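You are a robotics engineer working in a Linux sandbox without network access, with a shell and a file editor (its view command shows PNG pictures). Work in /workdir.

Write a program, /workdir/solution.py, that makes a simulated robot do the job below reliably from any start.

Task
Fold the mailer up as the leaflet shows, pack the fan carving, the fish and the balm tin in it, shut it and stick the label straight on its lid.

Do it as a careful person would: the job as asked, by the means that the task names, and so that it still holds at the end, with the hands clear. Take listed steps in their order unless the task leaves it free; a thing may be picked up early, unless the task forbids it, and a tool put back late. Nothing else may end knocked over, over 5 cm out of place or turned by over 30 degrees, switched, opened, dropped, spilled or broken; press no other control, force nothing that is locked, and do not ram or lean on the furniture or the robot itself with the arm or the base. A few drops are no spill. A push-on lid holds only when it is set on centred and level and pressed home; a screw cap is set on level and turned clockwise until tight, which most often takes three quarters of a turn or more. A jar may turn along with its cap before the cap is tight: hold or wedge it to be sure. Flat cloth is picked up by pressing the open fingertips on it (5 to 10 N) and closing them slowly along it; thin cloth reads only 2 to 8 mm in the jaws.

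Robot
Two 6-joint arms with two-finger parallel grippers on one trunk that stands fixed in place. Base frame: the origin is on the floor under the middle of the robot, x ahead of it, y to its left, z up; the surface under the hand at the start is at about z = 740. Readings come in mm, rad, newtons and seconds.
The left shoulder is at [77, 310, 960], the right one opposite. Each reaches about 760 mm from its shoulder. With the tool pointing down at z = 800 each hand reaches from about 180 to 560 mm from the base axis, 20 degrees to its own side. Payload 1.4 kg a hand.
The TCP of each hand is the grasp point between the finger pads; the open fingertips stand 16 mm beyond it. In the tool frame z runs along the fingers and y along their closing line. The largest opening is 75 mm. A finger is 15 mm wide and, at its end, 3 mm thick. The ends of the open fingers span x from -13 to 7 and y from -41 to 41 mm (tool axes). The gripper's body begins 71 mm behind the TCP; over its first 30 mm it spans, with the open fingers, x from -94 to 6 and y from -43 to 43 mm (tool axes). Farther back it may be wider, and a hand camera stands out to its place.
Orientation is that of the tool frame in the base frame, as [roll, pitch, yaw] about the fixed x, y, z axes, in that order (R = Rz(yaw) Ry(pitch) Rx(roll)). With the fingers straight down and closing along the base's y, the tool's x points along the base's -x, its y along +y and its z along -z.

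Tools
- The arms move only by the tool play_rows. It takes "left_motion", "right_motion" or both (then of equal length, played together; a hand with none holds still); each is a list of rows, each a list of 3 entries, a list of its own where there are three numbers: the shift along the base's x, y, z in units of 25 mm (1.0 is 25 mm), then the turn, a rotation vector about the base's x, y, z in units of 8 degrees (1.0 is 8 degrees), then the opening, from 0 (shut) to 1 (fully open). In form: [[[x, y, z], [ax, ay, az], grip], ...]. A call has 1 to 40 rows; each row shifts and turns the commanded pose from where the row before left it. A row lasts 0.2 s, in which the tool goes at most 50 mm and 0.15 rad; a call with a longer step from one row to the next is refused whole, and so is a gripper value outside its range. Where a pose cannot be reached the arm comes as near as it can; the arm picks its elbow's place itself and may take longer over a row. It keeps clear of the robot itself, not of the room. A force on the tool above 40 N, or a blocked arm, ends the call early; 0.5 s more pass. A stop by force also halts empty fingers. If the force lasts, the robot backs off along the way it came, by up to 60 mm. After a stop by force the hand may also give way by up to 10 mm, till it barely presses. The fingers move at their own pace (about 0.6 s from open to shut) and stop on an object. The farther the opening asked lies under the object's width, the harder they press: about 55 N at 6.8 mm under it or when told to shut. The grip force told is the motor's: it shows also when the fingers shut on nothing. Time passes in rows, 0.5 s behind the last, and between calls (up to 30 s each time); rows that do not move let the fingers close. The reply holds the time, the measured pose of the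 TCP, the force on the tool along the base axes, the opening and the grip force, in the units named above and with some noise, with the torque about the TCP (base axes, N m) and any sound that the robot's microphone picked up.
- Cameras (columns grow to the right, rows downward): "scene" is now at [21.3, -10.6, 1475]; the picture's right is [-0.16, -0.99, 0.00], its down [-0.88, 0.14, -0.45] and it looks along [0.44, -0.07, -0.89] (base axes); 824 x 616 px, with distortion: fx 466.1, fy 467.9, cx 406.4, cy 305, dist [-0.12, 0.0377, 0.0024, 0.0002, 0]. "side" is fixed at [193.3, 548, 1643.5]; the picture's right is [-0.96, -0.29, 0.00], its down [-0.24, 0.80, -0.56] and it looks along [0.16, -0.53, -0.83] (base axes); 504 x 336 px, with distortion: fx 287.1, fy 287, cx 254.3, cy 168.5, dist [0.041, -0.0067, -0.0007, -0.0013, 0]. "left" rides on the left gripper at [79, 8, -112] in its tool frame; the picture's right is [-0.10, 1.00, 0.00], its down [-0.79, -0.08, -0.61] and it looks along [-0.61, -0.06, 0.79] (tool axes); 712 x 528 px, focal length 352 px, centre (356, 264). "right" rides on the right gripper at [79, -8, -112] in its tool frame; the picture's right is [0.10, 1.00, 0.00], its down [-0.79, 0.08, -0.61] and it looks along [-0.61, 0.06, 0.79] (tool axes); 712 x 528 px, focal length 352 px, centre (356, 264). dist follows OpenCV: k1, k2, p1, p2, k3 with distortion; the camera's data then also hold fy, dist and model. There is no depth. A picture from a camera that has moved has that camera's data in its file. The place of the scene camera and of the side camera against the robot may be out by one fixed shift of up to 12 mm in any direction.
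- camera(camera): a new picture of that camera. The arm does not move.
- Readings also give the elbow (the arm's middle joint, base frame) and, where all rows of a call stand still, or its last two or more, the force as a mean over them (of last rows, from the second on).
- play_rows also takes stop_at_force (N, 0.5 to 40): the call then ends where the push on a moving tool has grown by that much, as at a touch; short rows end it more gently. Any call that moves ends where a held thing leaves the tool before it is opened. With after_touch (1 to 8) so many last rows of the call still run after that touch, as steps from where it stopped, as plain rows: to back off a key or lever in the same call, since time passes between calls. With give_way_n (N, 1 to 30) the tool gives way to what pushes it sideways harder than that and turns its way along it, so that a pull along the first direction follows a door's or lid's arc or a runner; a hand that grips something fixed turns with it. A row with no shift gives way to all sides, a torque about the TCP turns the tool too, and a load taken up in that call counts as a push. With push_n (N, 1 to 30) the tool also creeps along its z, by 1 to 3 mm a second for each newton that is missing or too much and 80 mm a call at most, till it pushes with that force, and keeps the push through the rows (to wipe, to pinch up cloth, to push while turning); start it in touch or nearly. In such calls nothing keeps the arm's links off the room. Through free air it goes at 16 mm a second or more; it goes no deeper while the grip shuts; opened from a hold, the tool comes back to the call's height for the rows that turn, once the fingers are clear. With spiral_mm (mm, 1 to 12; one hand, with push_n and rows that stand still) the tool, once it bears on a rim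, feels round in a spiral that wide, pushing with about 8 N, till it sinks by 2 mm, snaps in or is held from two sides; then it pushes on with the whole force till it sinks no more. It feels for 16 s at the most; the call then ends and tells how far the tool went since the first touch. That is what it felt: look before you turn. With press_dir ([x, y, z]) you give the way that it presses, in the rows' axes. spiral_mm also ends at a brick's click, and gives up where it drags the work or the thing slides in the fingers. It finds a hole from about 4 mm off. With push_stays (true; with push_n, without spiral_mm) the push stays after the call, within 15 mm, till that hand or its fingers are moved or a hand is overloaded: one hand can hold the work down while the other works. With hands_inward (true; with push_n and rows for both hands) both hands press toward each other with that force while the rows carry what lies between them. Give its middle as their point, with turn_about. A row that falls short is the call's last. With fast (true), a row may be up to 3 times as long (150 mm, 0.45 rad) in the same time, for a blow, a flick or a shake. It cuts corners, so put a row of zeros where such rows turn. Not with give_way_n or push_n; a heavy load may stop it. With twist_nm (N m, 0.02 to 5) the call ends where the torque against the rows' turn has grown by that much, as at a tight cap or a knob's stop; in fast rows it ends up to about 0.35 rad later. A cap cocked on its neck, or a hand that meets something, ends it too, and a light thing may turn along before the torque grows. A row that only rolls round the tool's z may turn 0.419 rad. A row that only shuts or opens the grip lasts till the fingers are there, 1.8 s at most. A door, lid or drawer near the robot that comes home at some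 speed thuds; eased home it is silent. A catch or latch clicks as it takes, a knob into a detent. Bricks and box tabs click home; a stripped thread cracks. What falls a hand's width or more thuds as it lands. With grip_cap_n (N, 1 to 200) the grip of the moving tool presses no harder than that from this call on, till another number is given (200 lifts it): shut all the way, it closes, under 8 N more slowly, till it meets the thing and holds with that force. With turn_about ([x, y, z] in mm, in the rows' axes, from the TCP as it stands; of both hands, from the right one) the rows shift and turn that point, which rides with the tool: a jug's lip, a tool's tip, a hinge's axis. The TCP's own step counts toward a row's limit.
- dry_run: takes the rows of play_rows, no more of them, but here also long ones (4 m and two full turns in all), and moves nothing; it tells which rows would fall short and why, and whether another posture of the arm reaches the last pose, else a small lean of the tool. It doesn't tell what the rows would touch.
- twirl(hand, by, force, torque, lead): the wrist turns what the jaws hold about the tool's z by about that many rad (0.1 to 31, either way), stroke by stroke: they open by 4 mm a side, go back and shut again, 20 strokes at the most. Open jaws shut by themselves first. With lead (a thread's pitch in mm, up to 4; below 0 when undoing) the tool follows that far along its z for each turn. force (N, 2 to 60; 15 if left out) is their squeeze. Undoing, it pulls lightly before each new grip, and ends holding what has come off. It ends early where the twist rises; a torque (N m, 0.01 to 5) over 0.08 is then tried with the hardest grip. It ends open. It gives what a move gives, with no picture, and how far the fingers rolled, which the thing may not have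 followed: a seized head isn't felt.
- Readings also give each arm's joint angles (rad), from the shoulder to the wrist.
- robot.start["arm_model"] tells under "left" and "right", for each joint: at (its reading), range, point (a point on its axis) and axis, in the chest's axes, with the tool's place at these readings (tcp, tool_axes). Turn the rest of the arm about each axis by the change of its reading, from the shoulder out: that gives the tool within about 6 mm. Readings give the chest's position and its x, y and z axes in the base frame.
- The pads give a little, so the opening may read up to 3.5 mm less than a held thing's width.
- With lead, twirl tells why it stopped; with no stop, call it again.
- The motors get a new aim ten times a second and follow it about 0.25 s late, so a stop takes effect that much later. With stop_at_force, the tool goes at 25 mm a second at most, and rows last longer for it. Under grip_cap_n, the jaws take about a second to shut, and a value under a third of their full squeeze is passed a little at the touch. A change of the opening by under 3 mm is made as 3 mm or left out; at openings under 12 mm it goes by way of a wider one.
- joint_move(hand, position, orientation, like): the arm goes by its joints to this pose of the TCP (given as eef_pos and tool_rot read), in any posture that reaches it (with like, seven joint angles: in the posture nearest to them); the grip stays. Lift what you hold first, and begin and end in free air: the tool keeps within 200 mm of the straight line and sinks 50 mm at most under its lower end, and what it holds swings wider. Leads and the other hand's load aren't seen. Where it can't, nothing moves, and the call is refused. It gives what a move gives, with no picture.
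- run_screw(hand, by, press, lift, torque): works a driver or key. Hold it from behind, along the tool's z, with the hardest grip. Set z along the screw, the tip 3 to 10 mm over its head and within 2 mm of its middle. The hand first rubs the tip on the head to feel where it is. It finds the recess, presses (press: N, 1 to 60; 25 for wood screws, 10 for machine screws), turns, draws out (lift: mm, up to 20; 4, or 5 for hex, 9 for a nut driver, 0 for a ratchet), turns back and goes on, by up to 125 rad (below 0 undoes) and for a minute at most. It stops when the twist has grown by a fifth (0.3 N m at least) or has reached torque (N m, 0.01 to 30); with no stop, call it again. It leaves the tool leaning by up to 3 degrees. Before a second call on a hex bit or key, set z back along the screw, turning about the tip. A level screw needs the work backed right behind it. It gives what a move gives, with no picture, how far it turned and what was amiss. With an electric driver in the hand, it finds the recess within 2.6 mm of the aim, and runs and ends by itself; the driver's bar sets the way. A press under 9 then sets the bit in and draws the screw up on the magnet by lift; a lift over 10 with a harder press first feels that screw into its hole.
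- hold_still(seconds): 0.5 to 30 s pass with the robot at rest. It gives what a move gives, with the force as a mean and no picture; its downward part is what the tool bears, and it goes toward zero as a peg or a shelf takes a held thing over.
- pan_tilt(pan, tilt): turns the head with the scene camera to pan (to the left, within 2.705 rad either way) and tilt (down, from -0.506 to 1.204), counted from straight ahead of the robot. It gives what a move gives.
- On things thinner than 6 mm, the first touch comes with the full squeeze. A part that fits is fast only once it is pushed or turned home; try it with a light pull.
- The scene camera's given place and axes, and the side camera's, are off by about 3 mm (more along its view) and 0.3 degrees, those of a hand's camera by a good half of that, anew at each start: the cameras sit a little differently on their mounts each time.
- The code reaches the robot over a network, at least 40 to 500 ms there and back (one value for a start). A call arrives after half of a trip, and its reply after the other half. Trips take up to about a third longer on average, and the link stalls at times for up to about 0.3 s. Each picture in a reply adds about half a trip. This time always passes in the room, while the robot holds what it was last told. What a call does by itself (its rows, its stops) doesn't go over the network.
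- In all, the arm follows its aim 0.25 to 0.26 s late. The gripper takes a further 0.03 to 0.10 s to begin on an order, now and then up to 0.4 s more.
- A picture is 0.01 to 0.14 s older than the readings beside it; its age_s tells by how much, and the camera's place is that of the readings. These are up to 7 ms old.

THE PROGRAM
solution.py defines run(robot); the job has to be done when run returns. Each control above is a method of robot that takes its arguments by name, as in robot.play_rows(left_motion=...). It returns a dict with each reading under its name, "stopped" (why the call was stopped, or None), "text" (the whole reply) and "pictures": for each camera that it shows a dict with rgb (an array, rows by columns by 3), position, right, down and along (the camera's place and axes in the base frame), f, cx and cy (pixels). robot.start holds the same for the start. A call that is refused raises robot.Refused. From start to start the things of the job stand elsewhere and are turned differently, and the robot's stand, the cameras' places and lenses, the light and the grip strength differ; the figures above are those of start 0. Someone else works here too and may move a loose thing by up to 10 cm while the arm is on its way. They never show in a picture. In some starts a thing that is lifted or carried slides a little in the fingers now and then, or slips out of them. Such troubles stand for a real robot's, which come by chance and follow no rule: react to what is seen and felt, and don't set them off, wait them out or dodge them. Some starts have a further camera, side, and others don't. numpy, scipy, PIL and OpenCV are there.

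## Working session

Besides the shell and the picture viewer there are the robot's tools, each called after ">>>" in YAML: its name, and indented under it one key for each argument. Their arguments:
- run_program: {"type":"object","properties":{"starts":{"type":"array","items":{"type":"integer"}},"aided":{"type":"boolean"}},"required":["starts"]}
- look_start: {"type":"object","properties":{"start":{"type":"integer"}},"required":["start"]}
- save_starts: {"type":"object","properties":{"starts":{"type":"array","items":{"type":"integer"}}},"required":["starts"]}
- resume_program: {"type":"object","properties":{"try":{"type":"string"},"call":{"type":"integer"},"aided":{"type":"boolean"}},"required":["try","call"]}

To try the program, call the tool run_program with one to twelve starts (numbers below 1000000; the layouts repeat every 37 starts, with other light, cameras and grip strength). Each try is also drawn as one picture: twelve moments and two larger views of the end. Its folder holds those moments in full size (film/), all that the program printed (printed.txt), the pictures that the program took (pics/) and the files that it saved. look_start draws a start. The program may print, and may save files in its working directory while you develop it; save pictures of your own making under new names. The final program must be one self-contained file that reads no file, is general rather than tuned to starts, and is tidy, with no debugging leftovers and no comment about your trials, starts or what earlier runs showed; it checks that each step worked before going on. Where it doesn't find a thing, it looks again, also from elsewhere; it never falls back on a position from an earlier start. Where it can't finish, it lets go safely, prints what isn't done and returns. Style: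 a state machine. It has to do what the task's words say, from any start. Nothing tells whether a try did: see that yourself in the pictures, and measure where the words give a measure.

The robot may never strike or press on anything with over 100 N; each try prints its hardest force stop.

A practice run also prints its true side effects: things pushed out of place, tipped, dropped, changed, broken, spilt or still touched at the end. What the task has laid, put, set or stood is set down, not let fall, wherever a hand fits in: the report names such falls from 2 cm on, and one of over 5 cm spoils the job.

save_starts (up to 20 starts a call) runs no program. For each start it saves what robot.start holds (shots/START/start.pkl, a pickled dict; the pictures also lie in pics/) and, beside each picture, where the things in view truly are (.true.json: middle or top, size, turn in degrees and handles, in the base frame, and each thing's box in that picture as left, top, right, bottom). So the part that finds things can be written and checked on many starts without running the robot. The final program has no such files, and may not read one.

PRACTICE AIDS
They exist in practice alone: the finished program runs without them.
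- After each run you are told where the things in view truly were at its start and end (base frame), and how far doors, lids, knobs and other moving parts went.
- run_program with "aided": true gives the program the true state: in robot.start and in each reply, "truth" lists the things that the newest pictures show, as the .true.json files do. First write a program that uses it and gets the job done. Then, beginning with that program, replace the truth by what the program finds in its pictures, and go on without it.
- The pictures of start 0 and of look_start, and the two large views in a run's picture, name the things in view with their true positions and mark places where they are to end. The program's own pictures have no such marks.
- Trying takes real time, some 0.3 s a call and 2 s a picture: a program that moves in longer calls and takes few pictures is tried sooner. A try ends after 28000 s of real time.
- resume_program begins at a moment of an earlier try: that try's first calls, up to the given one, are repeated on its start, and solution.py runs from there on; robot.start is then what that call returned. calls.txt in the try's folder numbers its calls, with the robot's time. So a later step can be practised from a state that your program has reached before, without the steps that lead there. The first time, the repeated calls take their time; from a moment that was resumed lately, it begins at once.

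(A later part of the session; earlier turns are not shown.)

View /tmp/a.png

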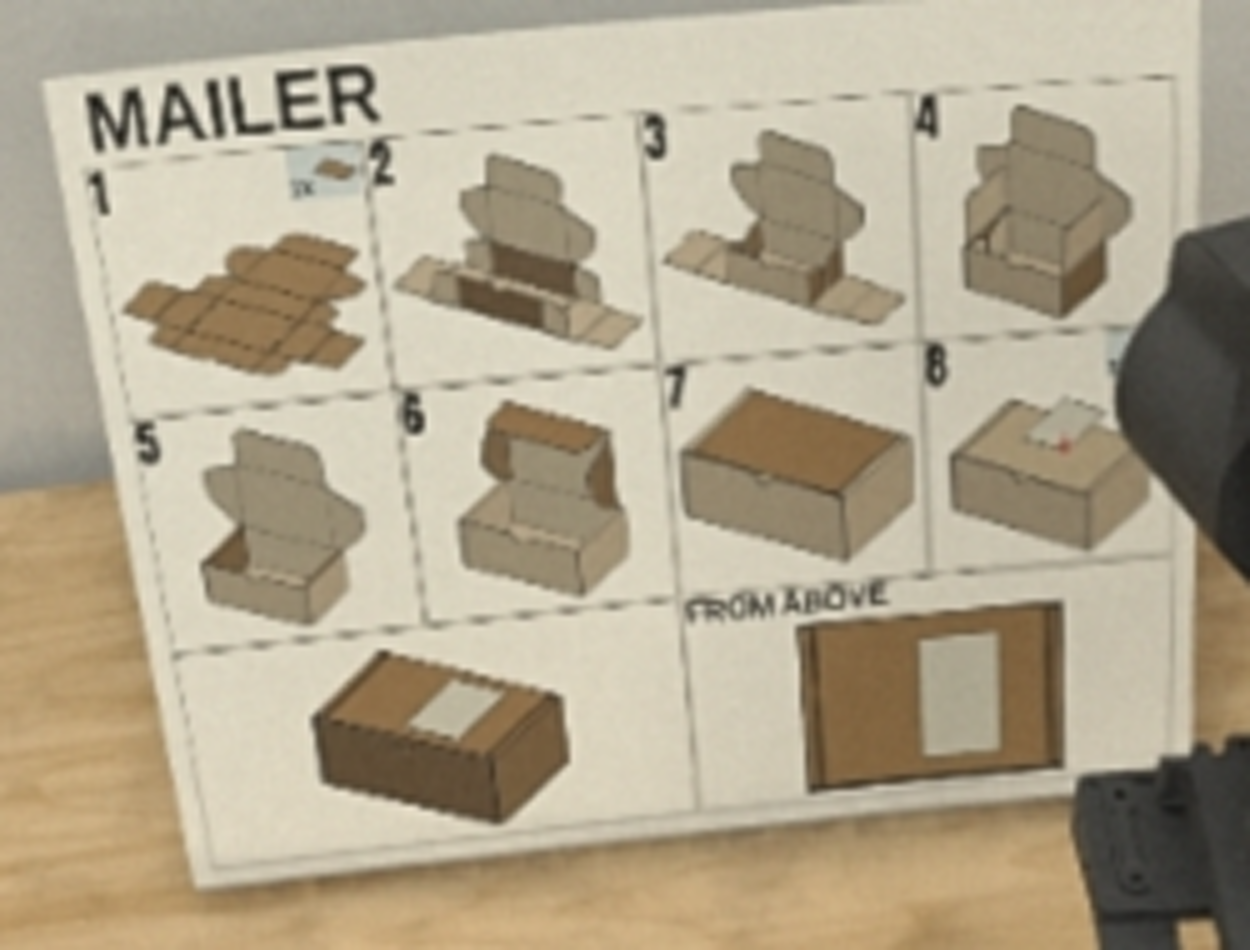

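View /tmp/b.png

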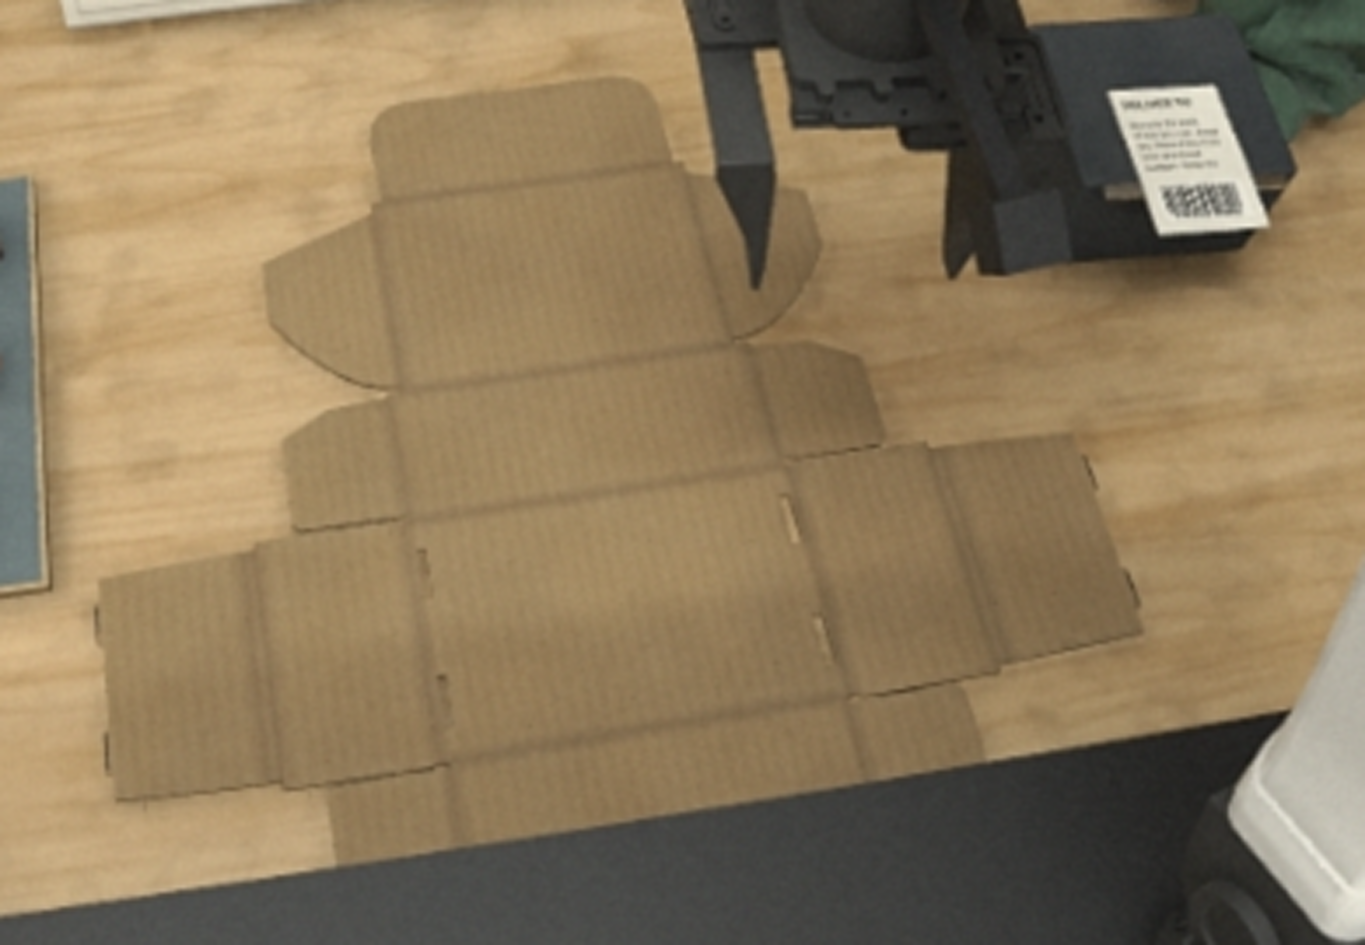

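View /tmp/sheet0.jpg

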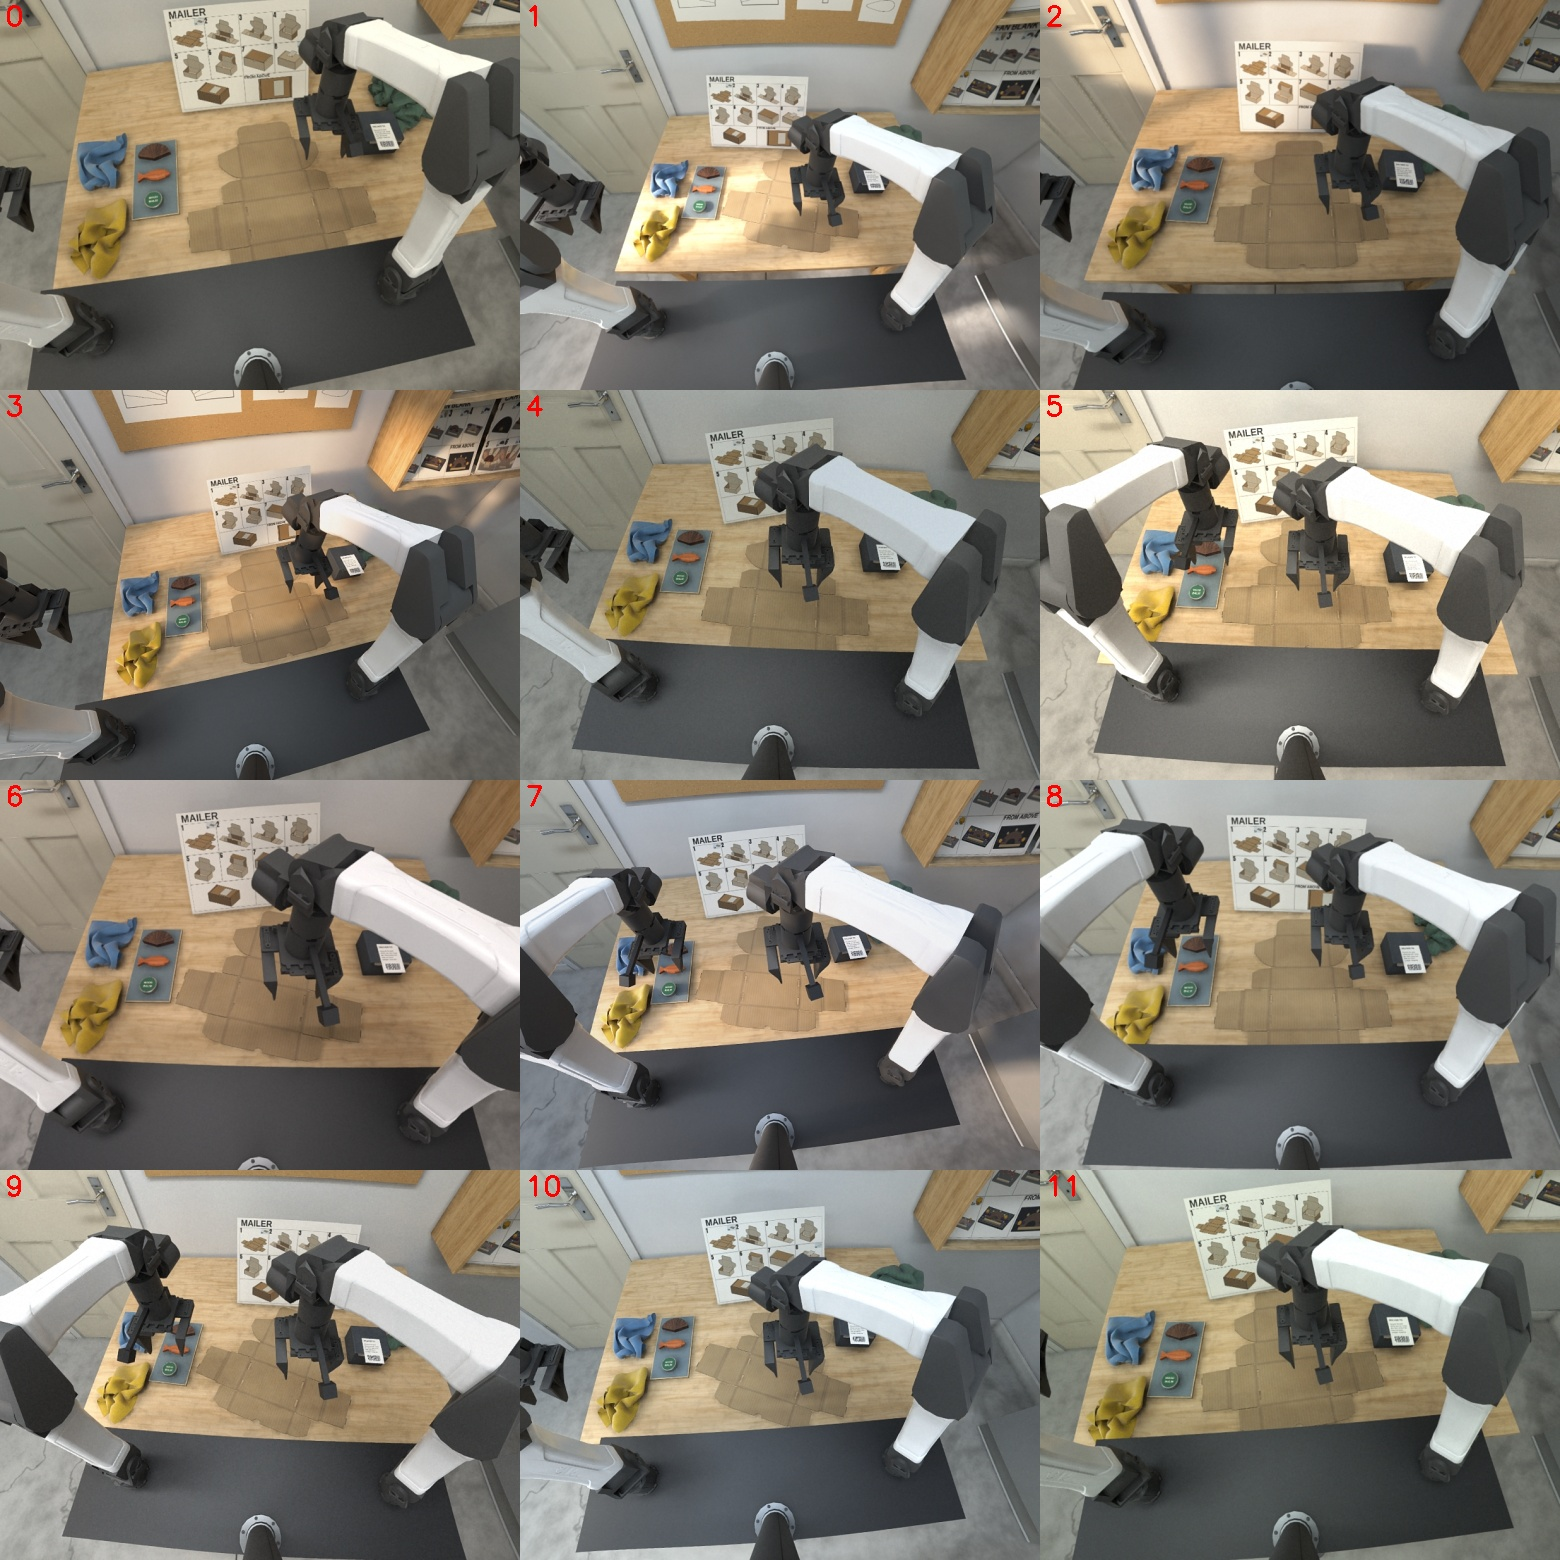

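```bash
cd /workdir; cat > t1.py <<'E'
import json,glob,numpy as np
names=set()
for i in range(37):
    T={}
    for f in glob.glob(f'shots/{i}/pics/*.true.json'):
        for t in json.load(open(f))['things']: T[t['name']]=t
    names|=set(T)
    print(i,' | '.join(f"{n[:5]} {[int(x) for x in T[n]['centre']]} {[int(x) for x in T[n]['size']]} {int(T[n]['yaw'])}" for n in ['mailer','fan carving','fish','balm tin','label'] if n in T))
print(names)
E
python3 t1.py
```

```text
0 maile [294, -123, 741] [196, 123, 3] -89 | fan c [550, 215, 757] [97, 54, 16] -90 | fish [470, 216, 757] [92, 35, 17] -90 | balm  [390, 215, 757] [49, 49, 16] -90 | label [463, -449, 815] [60, 90, 0] -93
1 maile [426, -71, 741] [196, 123, 3] -103 | fan c [613, 255, 757] [97, 54, 16] -94 | fish [533, 262, 757] [92, 35, 17] -94 | balm  [453, 266, 757] [49, 49, 16] -94 | label [514, -388, 815] [60, 90, 0] -91
2 maile [390, -20, 741] [196, 123, 3] -90 | fan c [597, 307, 757] [97, 54, 16] -94 | fish [517, 313, 757] [92, 35, 17] -94 | balm  [437, 318, 757] [49, 49, 16] -94 | label [508, -334, 815] [60, 90, 0] -96
3 maile [340, -166, 741] [196, 123, 3] -89 | fan c [553, 155, 757] [97, 54, 16] -93 | fish [473, 160, 757] [92, 35, 17] -93 | balm  [393, 164, 757] [49, 49, 16] -93 | label [462, -485, 815] [60, 90, 0] -90
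4 maile [306, -20, 741] [196, 123, 3] -93 | fan c [553, 314, 757] [97, 54, 16] -91 | fish [473, 316, 757] [92, 35, 17] -91 | balm  [393, 316, 757] [49, 49, 16] -91 | label [463, -332, 815] [60, 90, 0] -88
5 maile [320, -18, 741] [196, 123, 3] -88 | fan c [500, 315, 757] [97, 54, 16] -90 | fish [420, 316, 757] [92, 35, 17] -90 | balm  [340, 315, 757] [49, 49, 16] -90 | label [413, -333, 815] [60, 90, 0] -88
6 maile [355, -20, 741] [196, 123, 3] -101 | fan c [554, 316, 757] [97, 54, 16] -89 | fish [474, 316, 757] [92, 35, 17] -89 | balm  [394, 314, 757] [49, 49, 16] -89 | label [463, -350, 815] [60, 90, 0] -87
7 maile [359, -23, 741] [196, 123, 3] -100 | fan c [543, 319, 757] [97, 54, 16] -90 | fish [463, 321, 757] [92, 35, 17] -90 | balm  [383, 320, 757] [49, 49, 16] -90 | label [458, -317, 815] [60, 90, 0] -86
8 maile [290, -20, 741] [196, 123, 3] -90 | fan c [503, 315, 757] [97, 54, 16] -90 | fish [423, 316, 757] [92, 35, 17] -90 | balm  [343, 314, 757] [49, 49, 16] -90 | label [409, -338, 815] [60, 90, 0] -89
9 maile [360, -19, 741] [196, 123, 3] -109 | fan c [546, 307, 757] [97, 54, 16] -94 | fish [466, 313, 757] [92, 35, 17] -94 | balm  [387, 318, 757] [49, 49, 16] -94 | label [458, -336, 815] [60, 90, 0] -91
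10 maile [351, -17, 741] [196, 123, 3] -112 | fan c [574, 319, 757] [97, 54, 16] -90 | fish [494, 320, 757] [92, 35, 17] -90 | balm  [414, 319, 757] [49, 49, 16] -90 | label [460, -306, 815] [60, 90, 0] -95
11 maile [323, -17, 741] [196, 123, 3] -86 | fan c [498, 306, 757] [97, 54, 16] -95 | fish [419, 314, 757] [92, 35, 17] -95 | balm  [339, 320, 757] [49, 49, 16] -95 | label [414, -325, 815] [60, 90, 0] -92
12 maile [424, -69, 741] [196, 123, 3] -104 | fan c [600, 265, 757] [97, 54, 16] -90 | fish [520, 266, 757] [92, 35, 17] -90 | balm  [440, 265, 757] [49, 49, 16] -90 | label [512, -383, 815] [60, 90, 0] -96
13 maile [376, -68, 741] [196, 123, 3] -93 | fan c [598, 264, 757] [97, 54, 16] -91 | fish [518, 266, 757] [92, 35, 17] -91 | balm  [438, 266, 757] [49, 49, 16] -91 | label [512, -362, 815] [60, 90, 0] -92
14 maile [281, -20, 741] [196, 123, 3] -86 | fan c [524, 304, 757] [97, 54, 16] -94 | fish [445, 310, 757] [92, 35, 17] -94 | balm  [365, 315, 757] [49, 49, 16] -94 | label [411, -349, 815] [60, 90, 0] -86
15 maile [365, -67, 741] [196, 123, 3] -85 | fan c [550, 265, 757] [97, 54, 16] -90 | fish [470, 266, 757] [92, 35, 17] -90 | balm  [390, 265, 757] [49, 49, 16] -90 | label [465, -369, 815] [60, 90, 0] -75
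16 maile [290, -20, 741] [196, 123, 3] -90 | fan c [500, 315, 757] [97, 54, 16] -90 | fish [420, 316, 757] [92, 35, 17] -90 | balm  [340, 315, 757] [49, 49, 16] -90 | label [414, -314, 815] [60, 90, 0] -84
17 maile [350, -71, 741] [196, 123, 3] -56 | fan c [609, 252, 757] [97, 54, 16] -95 | fish [529, 260, 757] [92, 35, 17] -95 | balm  [449, 265, 757] [49, 49, 16] -95 | label [509, -395, 815] [60, 90, 0] -85
18 maile [376, -73, 741] [196, 123, 3] -101 | fan c [620, 252, 757] [97, 54, 16] -93 | fish [540, 257, 757] [92, 35, 17] -93 | balm  [460, 260, 757] [49, 49, 16] -93 | label [512, -385, 815] [60, 90, 0] -90
19 maile [247, 30, 741] [196, 123, 3] -69 | fan c [523, 326, 757] [97, 54, 16] -103 | fish [446, 345, 757] [92, 35, 17] -103 | balm  [367, 363, 757] [49, 49, 16] -103 | label [411, -269, 815] [60, 90, 0] -77
20 maile [320, -172, 741] [196, 123, 3] -90 | fan c [550, 165, 757] [97, 54, 16] -90 | fish [470, 166, 757] [92, 35, 17] -90 | balm  [390, 165, 757] [49, 49, 16] -90 | label [463, -490, 815] [60, 90, 0] -98
21 maile [262, -21, 741] [196, 123, 3] -114 | fan c [500, 315, 757] [97, 54, 16] -90 | fish [420, 316, 757] [92, 35, 17] -90 | balm  [340, 315, 757] [49, 49, 16] -90 | label [410, -343, 815] [60, 90, 0] -93
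22 maile [362, 27, 741] [196, 123, 3] -96 | fan c [614, 365, 757] [97, 54, 16] -91 | fish [534, 368, 757] [92, 35, 17] -91 | balm  [454, 369, 757] [49, 49, 16] -91 | label [513, -291, 815] [60, 90, 0] -97
23 maile [305, -23, 741] [196, 123, 3] -93 | fan c [521, 282, 757] [97, 54, 16] -100 | fish [442, 296, 757] [92, 35, 17] -100 | balm  [363, 309, 757] [49, 49, 16] -100 | label [410, -311, 815] [60, 90, 0] -89
24 maile [291, -20, 741] [196, 123, 3] -90 | fan c [500, 315, 757] [97, 54, 16] -90 | fish [420, 316, 757] [92, 35, 17] -90 | balm  [340, 315, 757] [49, 49, 16] -90 | label [412, -336, 815] [60, 90, 0] -88
25 maile [291, -23, 741] [196, 123, 3] -86 | fan c [550, 315, 757] [97, 54, 16] -90 | fish [470, 316, 757] [92, 35, 17] -90 | balm  [390, 315, 757] [49, 49, 16] -90 | label [461, -345, 815] [60, 90, 0] -86
26 maile [409, -119, 741] [196, 123, 3] -100 | fan c [625, 217, 757] [97, 54, 16] -90 | fish [545, 218, 757] [92, 35, 17] -90 | balm  [465, 216, 757] [49, 49, 16] -90 | label [510, -450, 815] [60, 90, 0] -90
27 maile [354, 30, 741] [196, 123, 3] -94 | fan c [541, 354, 757] [97, 54, 16] -94 | fish [461, 360, 757] [92, 35, 17] -94 | balm  [381, 364, 757] [49, 49, 16] -94 | label [464, -274, 815] [60, 90, 0] -87
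28 maile [341, -122, 741] [196, 123, 3] -86 | fan c [563, 209, 757] [97, 54, 16] -92 | fish [483, 213, 757] [92, 35, 17] -92 | balm  [403, 215, 757] [49, 49, 16] -92 | label [462, -435, 815] [60, 90, 0] -90
29 maile [324, -167, 741] [196, 123, 3] -91 | fan c [550, 165, 757] [97, 54, 16] -90 | fish [470, 166, 757] [92, 35, 17] -90 | balm  [390, 165, 757] [49, 49, 16] -90 | label [462, -485, 815] [60, 90, 0] -90
30 maile [265, -17, 741] [196, 123, 3] -91 | fan c [500, 315, 757] [97, 54, 16] -90 | fish [420, 316, 757] [92, 35, 17] -90 | balm  [340, 315, 757] [49, 49, 16] -90 | label [412, -335, 815] [60, 90, 0] -90
31 maile [352, -120, 741] [196, 123, 3] -100 | fan c [600, 215, 757] [97, 54, 16] -90 | fish [520, 216, 757] [92, 35, 17] -90 | balm  [440, 215, 757] [49, 49, 16] -90 | label [510, -446, 815] [60, 90, 0] -95
32 maile [345, -69, 741] [196, 123, 3] -76 | fan c [537, 268, 757] [97, 54, 16] -89 | fish [457, 268, 757] [92, 35, 17] -89 | balm  [377, 267, 757] [49, 49, 16] -89 | label [463, -379, 815] [60, 90, 0] -90
33 maile [353, -117, 741] [196, 123, 3] -98 | fan c [550, 215, 757] [97, 54, 16] -90 | fish [470, 216, 757] [92, 35, 17] -90 | balm  [390, 215, 757] [49, 49, 16] -90 | label [463, -435, 815] [60, 90, 0] -78
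34 maile [360, -72, 741] [196, 123, 3] -72 | fan c [588, 267, 757] [97, 54, 16] -89 | fish [508, 266, 757] [92, 35, 17] -89 | balm  [428, 264, 757] [49, 49, 16] -89 | label [508, -385, 815] [60, 90, 0] -92
35 maile [357, -70, 741] [196, 123, 3] -85 | fan c [550, 265, 757] [97, 54, 16] -90 | fish [470, 266, 757] [92, 35, 17] -90 | balm  [390, 265, 757] [49, 49, 16] -90 | label [462, -391, 815] [60, 90, 0] -88
36 maile [410, -69, 741] [196, 123, 3] -90 | fan c [613, 253, 757] [97, 54, 16] -94 | fish [533, 259, 757] [92, 35, 17] -94 | balm  [453, 263, 757] [49, 49, 16] -94 | label [510, -395, 815] [60, 90, 0] -90
{'mailer right front ear', 'mailer left front ear', 'blue duster', 'mailer left back ear', 'mailer right wall top', 'label', 'mailer lid', 'mailer front wall', 'balm tin', 'fish', 'mailer right back ear', 'order board', 'mailer inside', 'mailer right inner wall', 'yellow duster', 'mailer right outer wall', 'mailer right lid wing', 'mailer left inner wall', 'mailer', 'mailer left wall top', 'mailer back wall', 'mailer left lid wing', 'label feeder', 'fan carving', 'mailer left outer wall'}
```

View /tmp/sheet1.jpg

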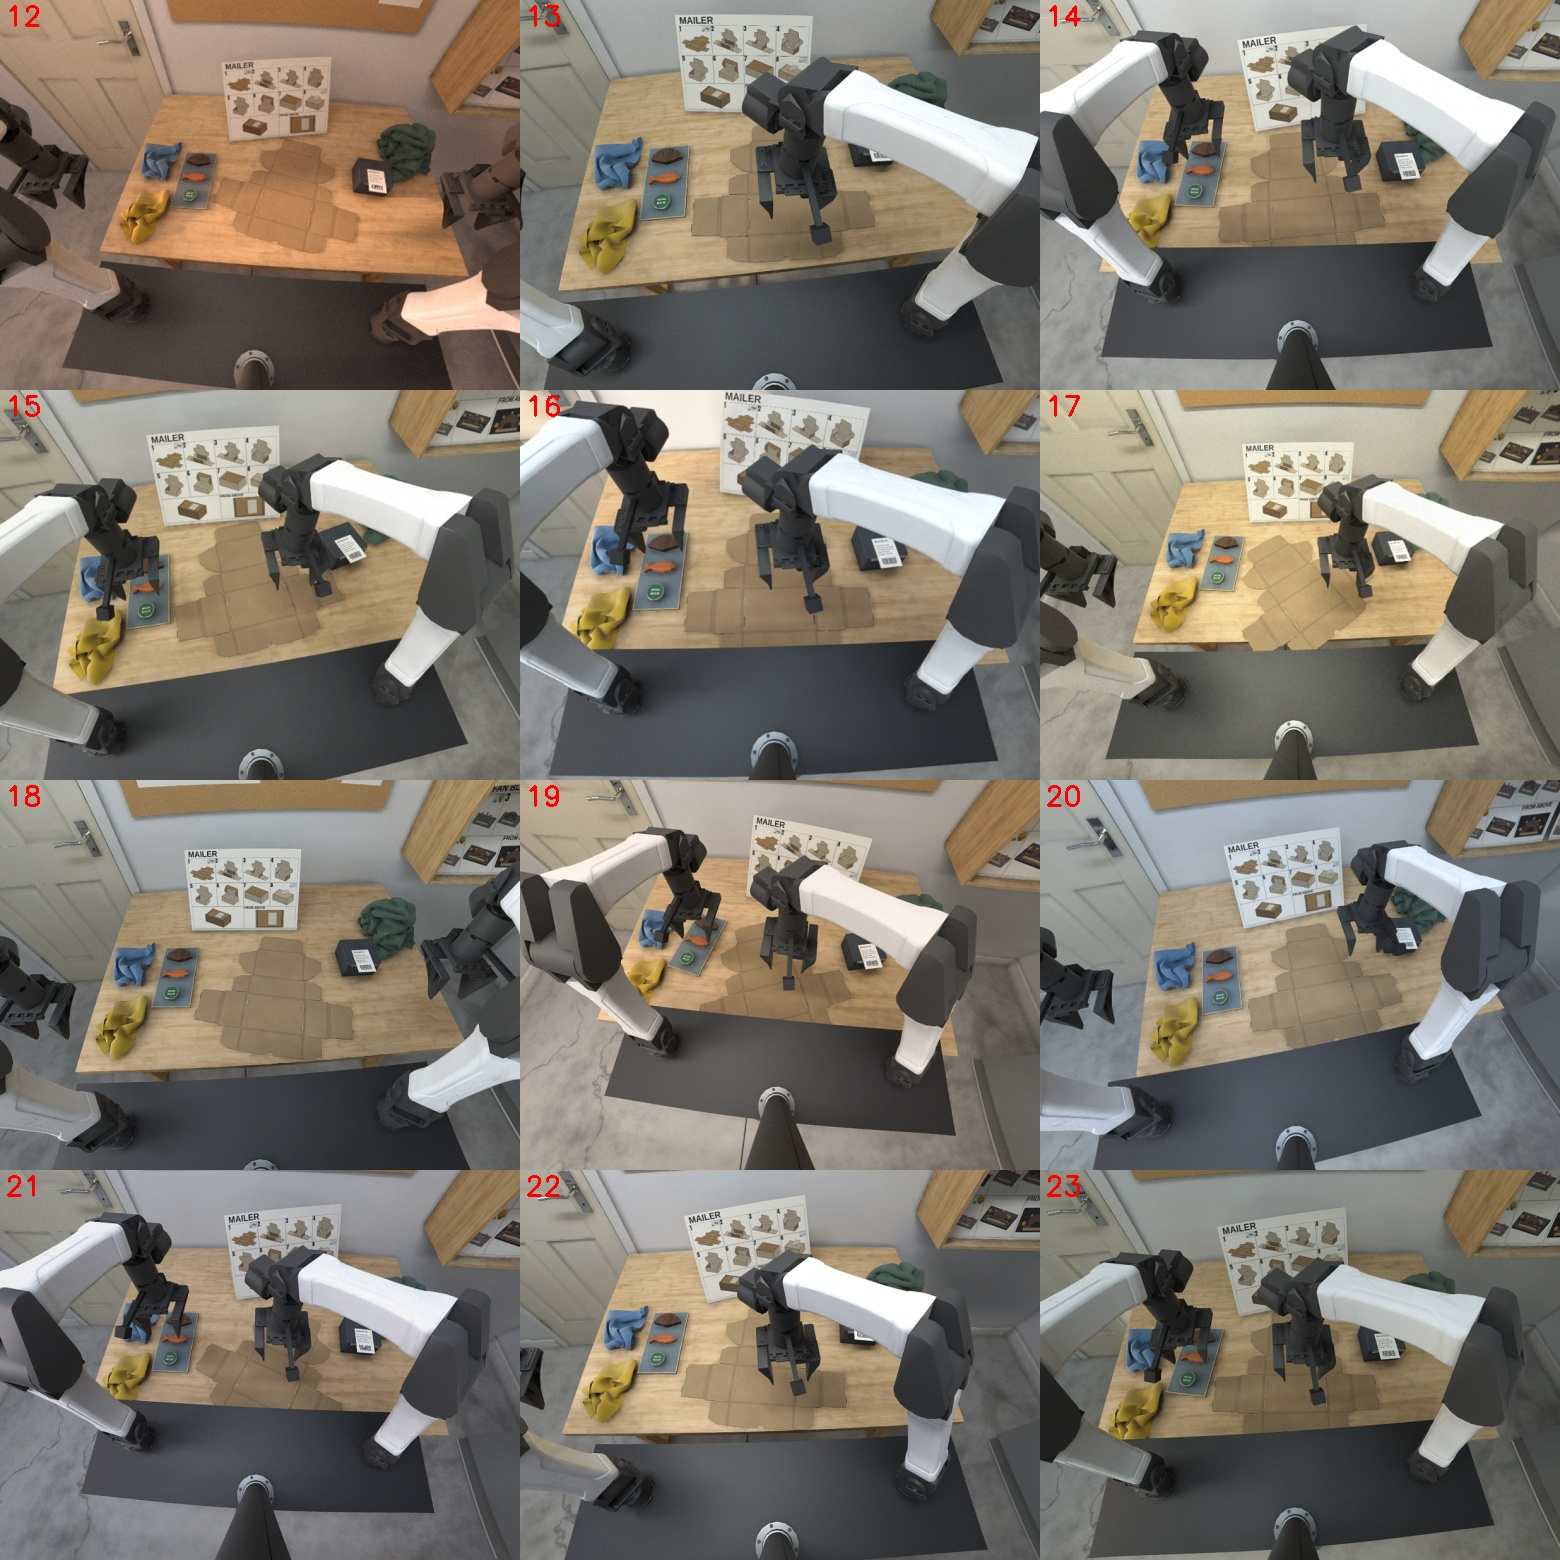

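```bash
cd /workdir; cat > t2.py <<'E'
import json,glob,numpy as np,collections
D=collections.defaultdict(list)
seen=set()
for i in range(37):
    T={}
    for f in glob.glob(f'shots/{i}/pics/*.true.json'):
        for t in json.load(open(f))['things']: T[t['name']]=t
    m=T['mailer']; c=np.array(m['centre']); a=np.radians(m['yaw']+90)
    if 'mailer lid' in T:
        d=np.array(T['mailer lid']['centre'])-c; a=np.arctan2(d[1],d[0])
    R=np.array([[np.cos(a),-np.sin(a),0],[np.sin(a),np.cos(a),0],[0,0,1]])
    for n,t in T.items():
        if 'pivot' in t:
            D[n].append(np.r_[(np.array(t['centre'])-c)@R,(np.array(t['pivot'])-c)@R,(np.array(t.get('handles',[c])[0])-c)@R,t['now']])
        if n in('label feeder','order board'):
            print(i,t, T['label']['centre'],T['label']['yaw'])
np.set_printoptions(precision=1,suppress=True,linewidth=200)
for n,v in D.items(): print(n,len(v),np.mean(v,0),np.max(np.array(v)[:,-1]))
E
python3 t2.py | cut -c1-260 | tail -30
```

```text
5 {'name': 'order board', 'centre': [420.0, 315.0, 744.0], 'size': [130.0, 250.0, 9.0], 'yaw': -90.0, 'tilt': 0, 'foot_top_z': [740.0, 749.0], 'box': [382, 39, 546, 292]} [413.0, -333.0, 815.0] -88.0
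7 {'name': 'order board', 'centre': [463.0, 320.0, 744.0], 'size': [130.0, 250.0, 9.0], 'yaw': -90.0, 'tilt': 0, 'foot_top_z': [740.0, 749.0], 'box': [371, 58, 535, 295]} [458.0, -317.0, 815.0] -86.0
9 {'name': 'order board', 'centre': [466.0, 312.0, 744.0], 'size': [130.0, 250.0, 9.0], 'yaw': -94.0, 'tilt': 0, 'foot_top_z': [740.0, 749.0], 'box': [369, 106, 504, 301]} [458.0, -336.0, 815.0] -91.0
12 {'name': 'label feeder', 'centre': [550.0, -387.0, 777.0], 'size': [120.0, 118.0, 75.0], 'yaw': -96.0, 'tilt': 0, 'foot_top_z': [740.0, 815.0]} [512.0, -383.0, 815.0] -96.0
12 {'name': 'order board', 'centre': [520.0, 265.0, 744.0], 'size': [130.0, 250.0, 9.0], 'yaw': -90.0, 'tilt': 0, 'foot_top_z': [740.0, 749.0], 'box': [139, 213, 281, 343]} [512.0, -383.0, 815.0] -96.0
14 {'name': 'order board', 'centre': [445.0, 310.0, 744.0], 'size': [130.0, 250.0, 9.0], 'yaw': -94.0, 'tilt': 0, 'foot_top_z': [740.0, 749.0], 'box': [378, 39, 550, 272]} [411.0, -349.0, 815.0] -86.0
15 {'name': 'order board', 'centre': [470.0, 265.0, 744.0], 'size': [130.0, 250.0, 9.0], 'yaw': -90.0, 'tilt': 0, 'foot_top_z': [740.0, 749.0], 'box': [349, 80, 505, 298]} [465.0, -369.0, 815.0] -75.0
18 {'name': 'label feeder', 'centre': [550.0, -385.0, 777.0], 'size': [120.0, 118.0, 75.0], 'yaw': -90.0, 'tilt': 0, 'foot_top_z': [740.0, 815.0]} [512.0, -385.0, 815.0] -90.0
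18 {'name': 'order board', 'centre': [540.0, 256.0, 744.0], 'size': [130.0, 250.0, 9.0], 'yaw': -93.0, 'tilt': 0, 'foot_top_z': [740.0, 749.0], 'box': [146, 287, 291, 413]} [512.0, -385.0, 815.0] -90.0
19 {'name': 'order board', 'centre': [445.0, 344.0, 744.0], 'size': [130.0, 250.0, 9.0], 'yaw': -103.0, 'tilt': 0, 'foot_top_z': [740.0, 749.0], 'box': [371, 56, 561, 294]} [411.0, -269.0, 815.0] -77.0
23 {'name': 'order board', 'centre': [442.0, 295.0, 744.0], 'size': [130.0, 250.0, 9.0], 'yaw': -100.0, 'tilt': 0, 'foot_top_z': [740.0, 749.0], 'box': [365, 65, 535, 283]} [410.0, -311.0, 815.0] -89.0
24 {'name': 'order board', 'centre': [420.0, 315.0, 744.0], 'size': [130.0, 250.0, 9.0], 'yaw': -90.0, 'tilt': 0, 'foot_top_z': [740.0, 749.0], 'box': [364, 47, 523, 294]} [412.0, -336.0, 815.0] -88.0
30 {'name': 'order board', 'centre': [420.0, 315.0, 744.0], 'size': [130.0, 250.0, 9.0], 'yaw': -90.0, 'tilt': 0, 'foot_top_z': [740.0, 749.0], 'box': [351, 8, 524, 273]} [412.0, -335.0, 815.0] -90.0
35 {'name': 'order board', 'centre': [470.0, 265.0, 744.0], 'size': [130.0, 250.0, 9.0], 'yaw': -90.0, 'tilt': 0, 'foot_top_z': [740.0, 749.0], 'box': [351, 68, 507, 304]} [462.0, -391.0, 815.0] -88.0
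mailer right back ear 29 [  96.7 -122.8    0.    98.7  -95.1    0.    92.7 -144.5    0.     0. ] 0.0
mailer right outer wall 37 [  -0.1 -135.     0.    -0.   -98.4    0.     0.     0.     0.     0. ] 0.0
mailer back wall 30 [98.2 -0.2  0.  61.4 -0.   0.   0.   0.   0.   0. ] -0.0
mailer right wall top 35 [  -0.  -175.     0.    -0.1 -171.3    0.     0.     0.     0.     0. ] 0.0
mailer right inner wall 24 [  -0.  -214.2    0.     0.  -178.2    0.    -0.1 -242.4    0.     0. ] 0.0
mailer right front ear 37 [ -96.8 -122.6    0.   -98.8  -94.9    0.   -92.9 -144.4    0.     0. ] -0.0
mailer right lid wing 6 [ 194.9 -114.3    0.   193.   -86.9    0.   206.6 -143.     0.     0. ] 0.0
mailer front wall 34 [-97.8  -0.    0.  -61.5  -0.1   0.    0.    0.    0.    0. ] 0.0
mailer lid 5 [194.5   0.    0.  134.6   0.3   0.    0.    0.    0.    0. ] -0.0
mailer left front ear 23 [-96.6 122.6   0.  -98.7  94.9   0.  -92.7 144.2   0.    0. ] -0.0
mailer left outer wall 27 [  0.1 134.9   0.   -0.1  98.2   0.    0.    0.    0.    0. ] 0.0
mailer left inner wall 14 [  0.2 214.2   0.    0.3 178.2   0.    0.3 242.6   0.    0. ] 0.0
mailer left wall top 15 [  0.2 174.9   0.    0.2 171.3   0.    0.    0.    0.    0. ] 0.0
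mailer left back ear 10 [ 96.6 122.5   0.   98.7  95.    0.   92.8 144.4   0.    0. ] 0.0
mailer left lid wing 2 [194.1 114.8   0.  192.3  87.7   0.  206.2 143.7   0.    0. ] 0.0
```

```bash
mkdir -p /workdir/dev; cd /workdir; cat > dev/lib0.py <<'E'
import numpy as np, cv2, pickle, time
from scipy.spatial.transform import Rotation as Rot, Slerp
np.set_printoptions(precision=2, suppress=True, linewidth=200)
H=('left','right')
def rv(v): return Rot.from_rotvec(v).as_matrix()
def Rx(d): return rv([np.radians(d),0,0])
def Ry(d): return rv([0,np.radians(d),0])
def Rz(d): return rv([0,0,np.radians(d)])
def logR(R): return Rot.from_matrix(R).as_rotvec()
DOWN=np.diag([-1.,1,-1])
class Bot:
    def __init__(s,robot):
        s.r=robot; s.last=robot.start
        s.cmd={h:list(s.meas(h)) for h in H}
        s.grip={h:min(1,s.last[h+'_finger_gap']/75) for h in H}
        s.log=[]
    def meas(s,h):
        return np.array(s.last[h+'_eef_pos'],float),Rot.from_euler('xyz',s.last[h+'_tool_rot']).as_matrix()
    def go(s,left=None,right=None,step=40,ang=0.14,tail=0,**kw):
        tg={h:t for h,t in zip(H,(left,right)) if t is not None}
        n=1
        for h,(p,R,g) in tg.items():
            n=max(n,int(np.ceil(np.linalg.norm(p-s.cmd[h][0])/step)),int(np.ceil(np.linalg.norm(logR(R@s.cmd[h][1].T))/ang)))
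        rows={}
        for h,(p,R,g) in tg.items():
            p=np.array(p,float)
            rows[h]=[[list((p-s.cmd[h][0])/n/25),list(logR(R@s.cmd[h][1].T)/n/np.radians(8)),g]]*n+[[[0,0,0],[0,0,0],g]]*tail
            s.cmd[h]=[p,R]; s.grip[h]=g
        for i in range(0,n+tail,40):
            s.last=s.r.play_rows(**{h+'_motion':r[i:i+40] for h,r in rows.items()},**kw)
        s.rec()
        for h in tg:
            p,R=s.meas(h)
            print(h,'cmd',s.cmd[h][0],'err',p-s.cmd[h][0],np.degrees(logR(R@s.cmd[h][1].T)),'F',s.last[h+'_wrist_force'],'q',s.last[h+'_joint angles'],s.last['stopped'])
    def rec(s):
        s.log.append(dict(s.last,cmd={h:list(s.cmd[h]) for h in H}))
    def cam(s,c):
        s.last=s.r.camera(camera=c); s.rec()
        return s.last['pictures'][c]
E
cat > dev/e1.py <<'E'
def run(robot):
    import os
    print(os.getcwd(), [m for m in dir(robot) if not m.startswith('_')])
    b=Bot(robot)
    t=time.time()
    b.go(right=([300,-400,1000],DOWN,1))
    print(time.time()-t,b.last.keys(), b.last['text'], list(b.last['pictures']))
    print(b.last.get('truth'))
    t=time.time()
    b.cam('scene')
    print(time.time()-t,b.last.keys(), b.last['text'], list(b.last['pictures']))
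    b.go(right=([300,-125,900],Ry(20)@DOWN,1))
    b.cam('right')
    b.go(right=([420,-125,900],Ry(10)@DOWN,1))
    b.cam('right')
    b.go(right=([520,-125,900],Ry(-35)@DOWN,1))
    b.cam('right')
    b.go(right=([380,-450,880],Ry(-10)@DOWN,1))
    b.cam('right')
    b.go(right=([330,-450,800],Ry(-30)@DOWN,1))
    b.cam('right')
    b.cam('scene')
    b.go(right=([330,-300,950],DOWN,1))
    b.go(right=([330,-100,900],DOWN,0),left=([300,120,950],Rz(-60)@Ry(-30)@DOWN,1))
    b.cam('left');b.cam('right');b.cam('scene');b.cam('side')
    pickle.dump(b.log,open('log.pkl','wb'))
E
cat dev/lib0.py dev/e1.py > solution.py
```

```text
(no output)
```

>>> run_program:
  starts: [0]
  aided: true

```text
start 0: the program ran to its end; ended at 22 s after 19 calls; force stops 0; side effects: none; picture: runs/003_start0/film.png
truly, at the start (base frame, mm): mailer middle [294.0, -123.0, 741.0], turned -89.0 degrees; fan carving middle [550.0, 215.0, 757.0], turned -90.0 degrees; mailer inside top [298.0, -123.0, 743.0], turned -89.0 degrees; fish middle [470.0, 216.0, 757.0], turned -90.0 degrees; balm tin middle [390.0, 215.0, 757.0], turned -90.0 degrees; label middle [463.0, -449.0, 815.0], turned -93.0 degrees; yellow duster middle [308.0, 366.0, 758.0], its own corners [[218.0, 404.0, 741.0], [199.0, 359.0, 741.0], [398.0, 365.0, 741.0], [348.0, 435.0, 743.0]], 31% lying open; mailer right back ear middle [392.0, -245.0, 741.0], turned to 0.0 degrees (shut 90.0, open 0.0); mailer right outer wall middle [295.0, -258.0, 741.0], turned to 0.0 degrees (shut 90.0, open 0.0); mailer back wall middle [392.0, -122.0, 741.0], turned to -0.0 degrees (shut 90.0, open 0.0); mailer right wall top middle [296.0, -298.0, 741.0], turned to 0.0 degrees (shut 90.0, open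 0.0); mailer right inner wall middle [296.0, -337.0, 741.0], turned to 0.0 degrees (shut 90.0, open 0.0); mailer right front ear middle [198.0, -246.0, 741.0], turned to -0.0 degrees (shut 90.0, open 0.0); mailer right lid wing middle [490.0, -236.0, 741.0], turned to 0.0 degrees (shut 90.0, open 0.0); mailer front wall middle [196.0, -124.0, 741.0], turned to 0.0 degrees (shut 90.0, open 0.0); mailer lid middle [488.0, -121.0, 741.0], turned to -0.0 degrees (shut 90.0, open 0.0)
truly, at the end (base frame, mm): mailer middle [294.0, -123.0, 741.0], turned -89.0 degrees; fan carving middle [550.0, 215.0, 757.0], turned -90.0 degrees; mailer inside top [298.0, -123.0, 743.0], turned -89.0 degrees; fish middle [470.0, 216.0, 757.0], turned -90.0 degrees; balm tin middle [390.0, 215.0, 757.0], turned -90.0 degrees; label middle [463.0, -449.0, 815.0], turned -93.0 degrees; mailer back wall middle [392.0, -122.0, 741.0], turned to -0.0 degrees (shut 90.0, open 0.0); mailer left back ear middle [390.0, 1.0, 741.0], turned to 0.0 degrees (shut 90.0, open 0.0); mailer left outer wall middle [293.0, 12.0, 741.0], turned to 0.0 degrees (shut 90.0, open 0.0); mailer front wall middle [196.0, -124.0, 741.0], turned to 0.0 degrees (shut 90.0, open 0.0); mailer left inner wall middle [292.0, 91.0, 741.0], turned to 0.0 degrees (shut 90.0, open 0.0); mailer right back ear middle [392.0, -245.0, 741.0], turned to 0.0 degrees (shut 90.0, open 0.0); mailer left wall top middle [292.0, 52.0, 741.0], turned to 0.0 degrees (shut 90.0, open 0.0); mailer right outer wall middle [295.0, -258.0, 741.0], turned to 0.0 degrees (shut 90.0, open 0.0); mailer lid middle [488.0, -121.0, 741.0], turned to -0.0 degrees (shut 90.0, open 0.0); mailer left front ear middle [196.0, -1.0, 741.0], turned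 to -0.0 degrees (shut 90.0, open 0.0)
truly, parts that move: mailer right back ear turns from 90 (shut) to 0 (open) degrees: 0 at the start, 0 to 0 on the way, 0 at the end; mailer right outer wall turns from 90 (shut) to 0 (open) degrees: 0 at the start, 0 to 0 on the way, 0 at the end; mailer back wall turns from 90 (shut) to 0 (open) degrees: -0 at the start, -0 to -0 on the way, -0 at the end; mailer right wall top turns from 90 (shut) to 0 (open) degrees: 0 at the start, 0 to 0 on the way, 0 at the end; mailer right inner wall turns from 90 (shut) to 0 (open) degrees: 0 at the start, 0 to 0 on the way, 0 at the end; mailer right front ear turns from 90 (shut) to 0 (open) degrees: -0 at the start, -0 to -0 on the way, -0 at the end; mailer right lid wing turns from 90 (shut) to 0 (open) degrees: 0 at the start, 0 to 0 on the way, 0 at the end; mailer front wall turns from 90 (shut) to 0 (open) degrees: 0 at the start, 0 to 0 on the way, 0 at the end
 'centre': [501.0, -451.0, 777.0], 'size': [120.0, 118.0, 75.0], 'yaw': -93.0, 'tilt': 0, 'foot_top_z': [740.0, 815.0]}, {'name': 'mailer right back ear', 'centre': [392.0, -245.0, 741.0], 'handles': [[388.0, -267.0, 741.0]], 'moves': 'turns', 'axis': [-1.0, -0.01, 0.0], 'pivot': [394.0, -217.0, 741.0], 'now': 0.0, 'shut_open': [90.0, 0.0]}, {'name': 'mailer right front ear', 'centre': [198.0, -246.0, 741.0], 'handles': [[202.0, -268.0, 741.0]], 'moves': 'turns', 'axis': [-1.0, -0.01, 0.0], 'pivot': [196.0, -219.0, 741.0], 'now': -0.0, 'shut_open': [90.0, 0.0]}, {'name': 'blue duster', 'centre': [534.0, 374.0, 755.0], 'corners': [[460.0, 416.0, 742.0], [454.0, 324.0, 761.0], [646.0, 312.0, 747.0], [640.0, 470.0, 741.0]], 'top_z': 794.0, 'own_corners': [[510.0, 367.0, 746.0], [465.0, 342.0, 741.0], [644.0, 345.0, 741.0],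 [640.0, 470.0, 741.0]], 'lies_open': 0.35}, {'name': 'mailer right lid wing', 'centre': [490.0, -236.0, 741.0], 'handles': [[502.0, -264.0, 741.0]], 'moves': 'turns', 'axis': [-1.0, -0.01, 0.0], 'pivot': [488.0, -208.0, 741.0], 'now': 0.0, 'shut_open': [90.0, 0.0]}, {'name': 'order board', 'centre': [470.0, 215.0, 744.0], 'size': [130.0, 250.0, 9.0], 'yaw': -90.0, 'tilt': 0, 'foot_top_z': [740.0, 749.0]}]
1.9212183952331543 dict_keys(['stopped', 'text', 'taken', 'truth', 'pictures']) taken ['scene']
right cmd [ 300. -125.  900.] err [ 1.4 -2.  -1.5] [ 0.09 -0.69  0.86] F [-5.5, -3.1, -0.2] q [0.476, 0.562, 0.0, 1.539, 1.346, 1.422, 0.438] None
right cmd [ 420. -125.  900.] err [ 6.5  4.9 -1.4] [ 1.1  -1.7  -0.67] F [1.1, 0.2, 1.0] q [0.386, 0.892, 0.0, 0.901, 1.475, 1.497, 0.391] None
right cmd [ 520. -125.  900.] err [-9.5 -0.9 -6.1] [-0.01  3.2  -0.22] F [6.1, 1.7, -0.7] q [0.41, 0.541, 0.0, 1.525, 0.559, 1.785, 0.358] None
right cmd [ 380. -450.  880.] err [ 2.8 -0.4  0.7] [-0.89 -0.76 -1.46] F [-4.8, 2.5, -0.4] q [-0.415, 0.365, 0.0, 1.775, 0.82, 1.513, -0.386] None
right cmd [ 330. -450.  800.] err [-14.8   5.7  -5.2] [ 1.46  4.14 -1.13] F [2.7, -1.0, -2.0] q [-0.586, 0.192, 0.0, 2.454, 0.122, 1.316, -0.511] None
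right cmd [ 330. -300.  950.] err [ 3.9  2.3 -0.6] [ 0.44 -1.26  0.9 ] F [-4.4, -0.3, -1.8] q [0.005, 0.159, 0.0, 1.772, 1.187, 1.562, -0.01] None
left cmd [300. 120. 950.] err [-3.6  5.5 -1.7] [1.   1.08 0.14] F [-4.0, 1.7, -1.8] q [0.567, -0.168, 0.0, 2.131, 0.73, 1.342, -0.422] None
right cmd [ 330. -100.  900.] err [-2.3 -1.5 -0.2] [0.2  0.52 0.89] F [-3.8, -2.7, -0.9] q [0.565, 0.415, 0.0, 1.642, 1.087, 1.564, 0.55] None
```

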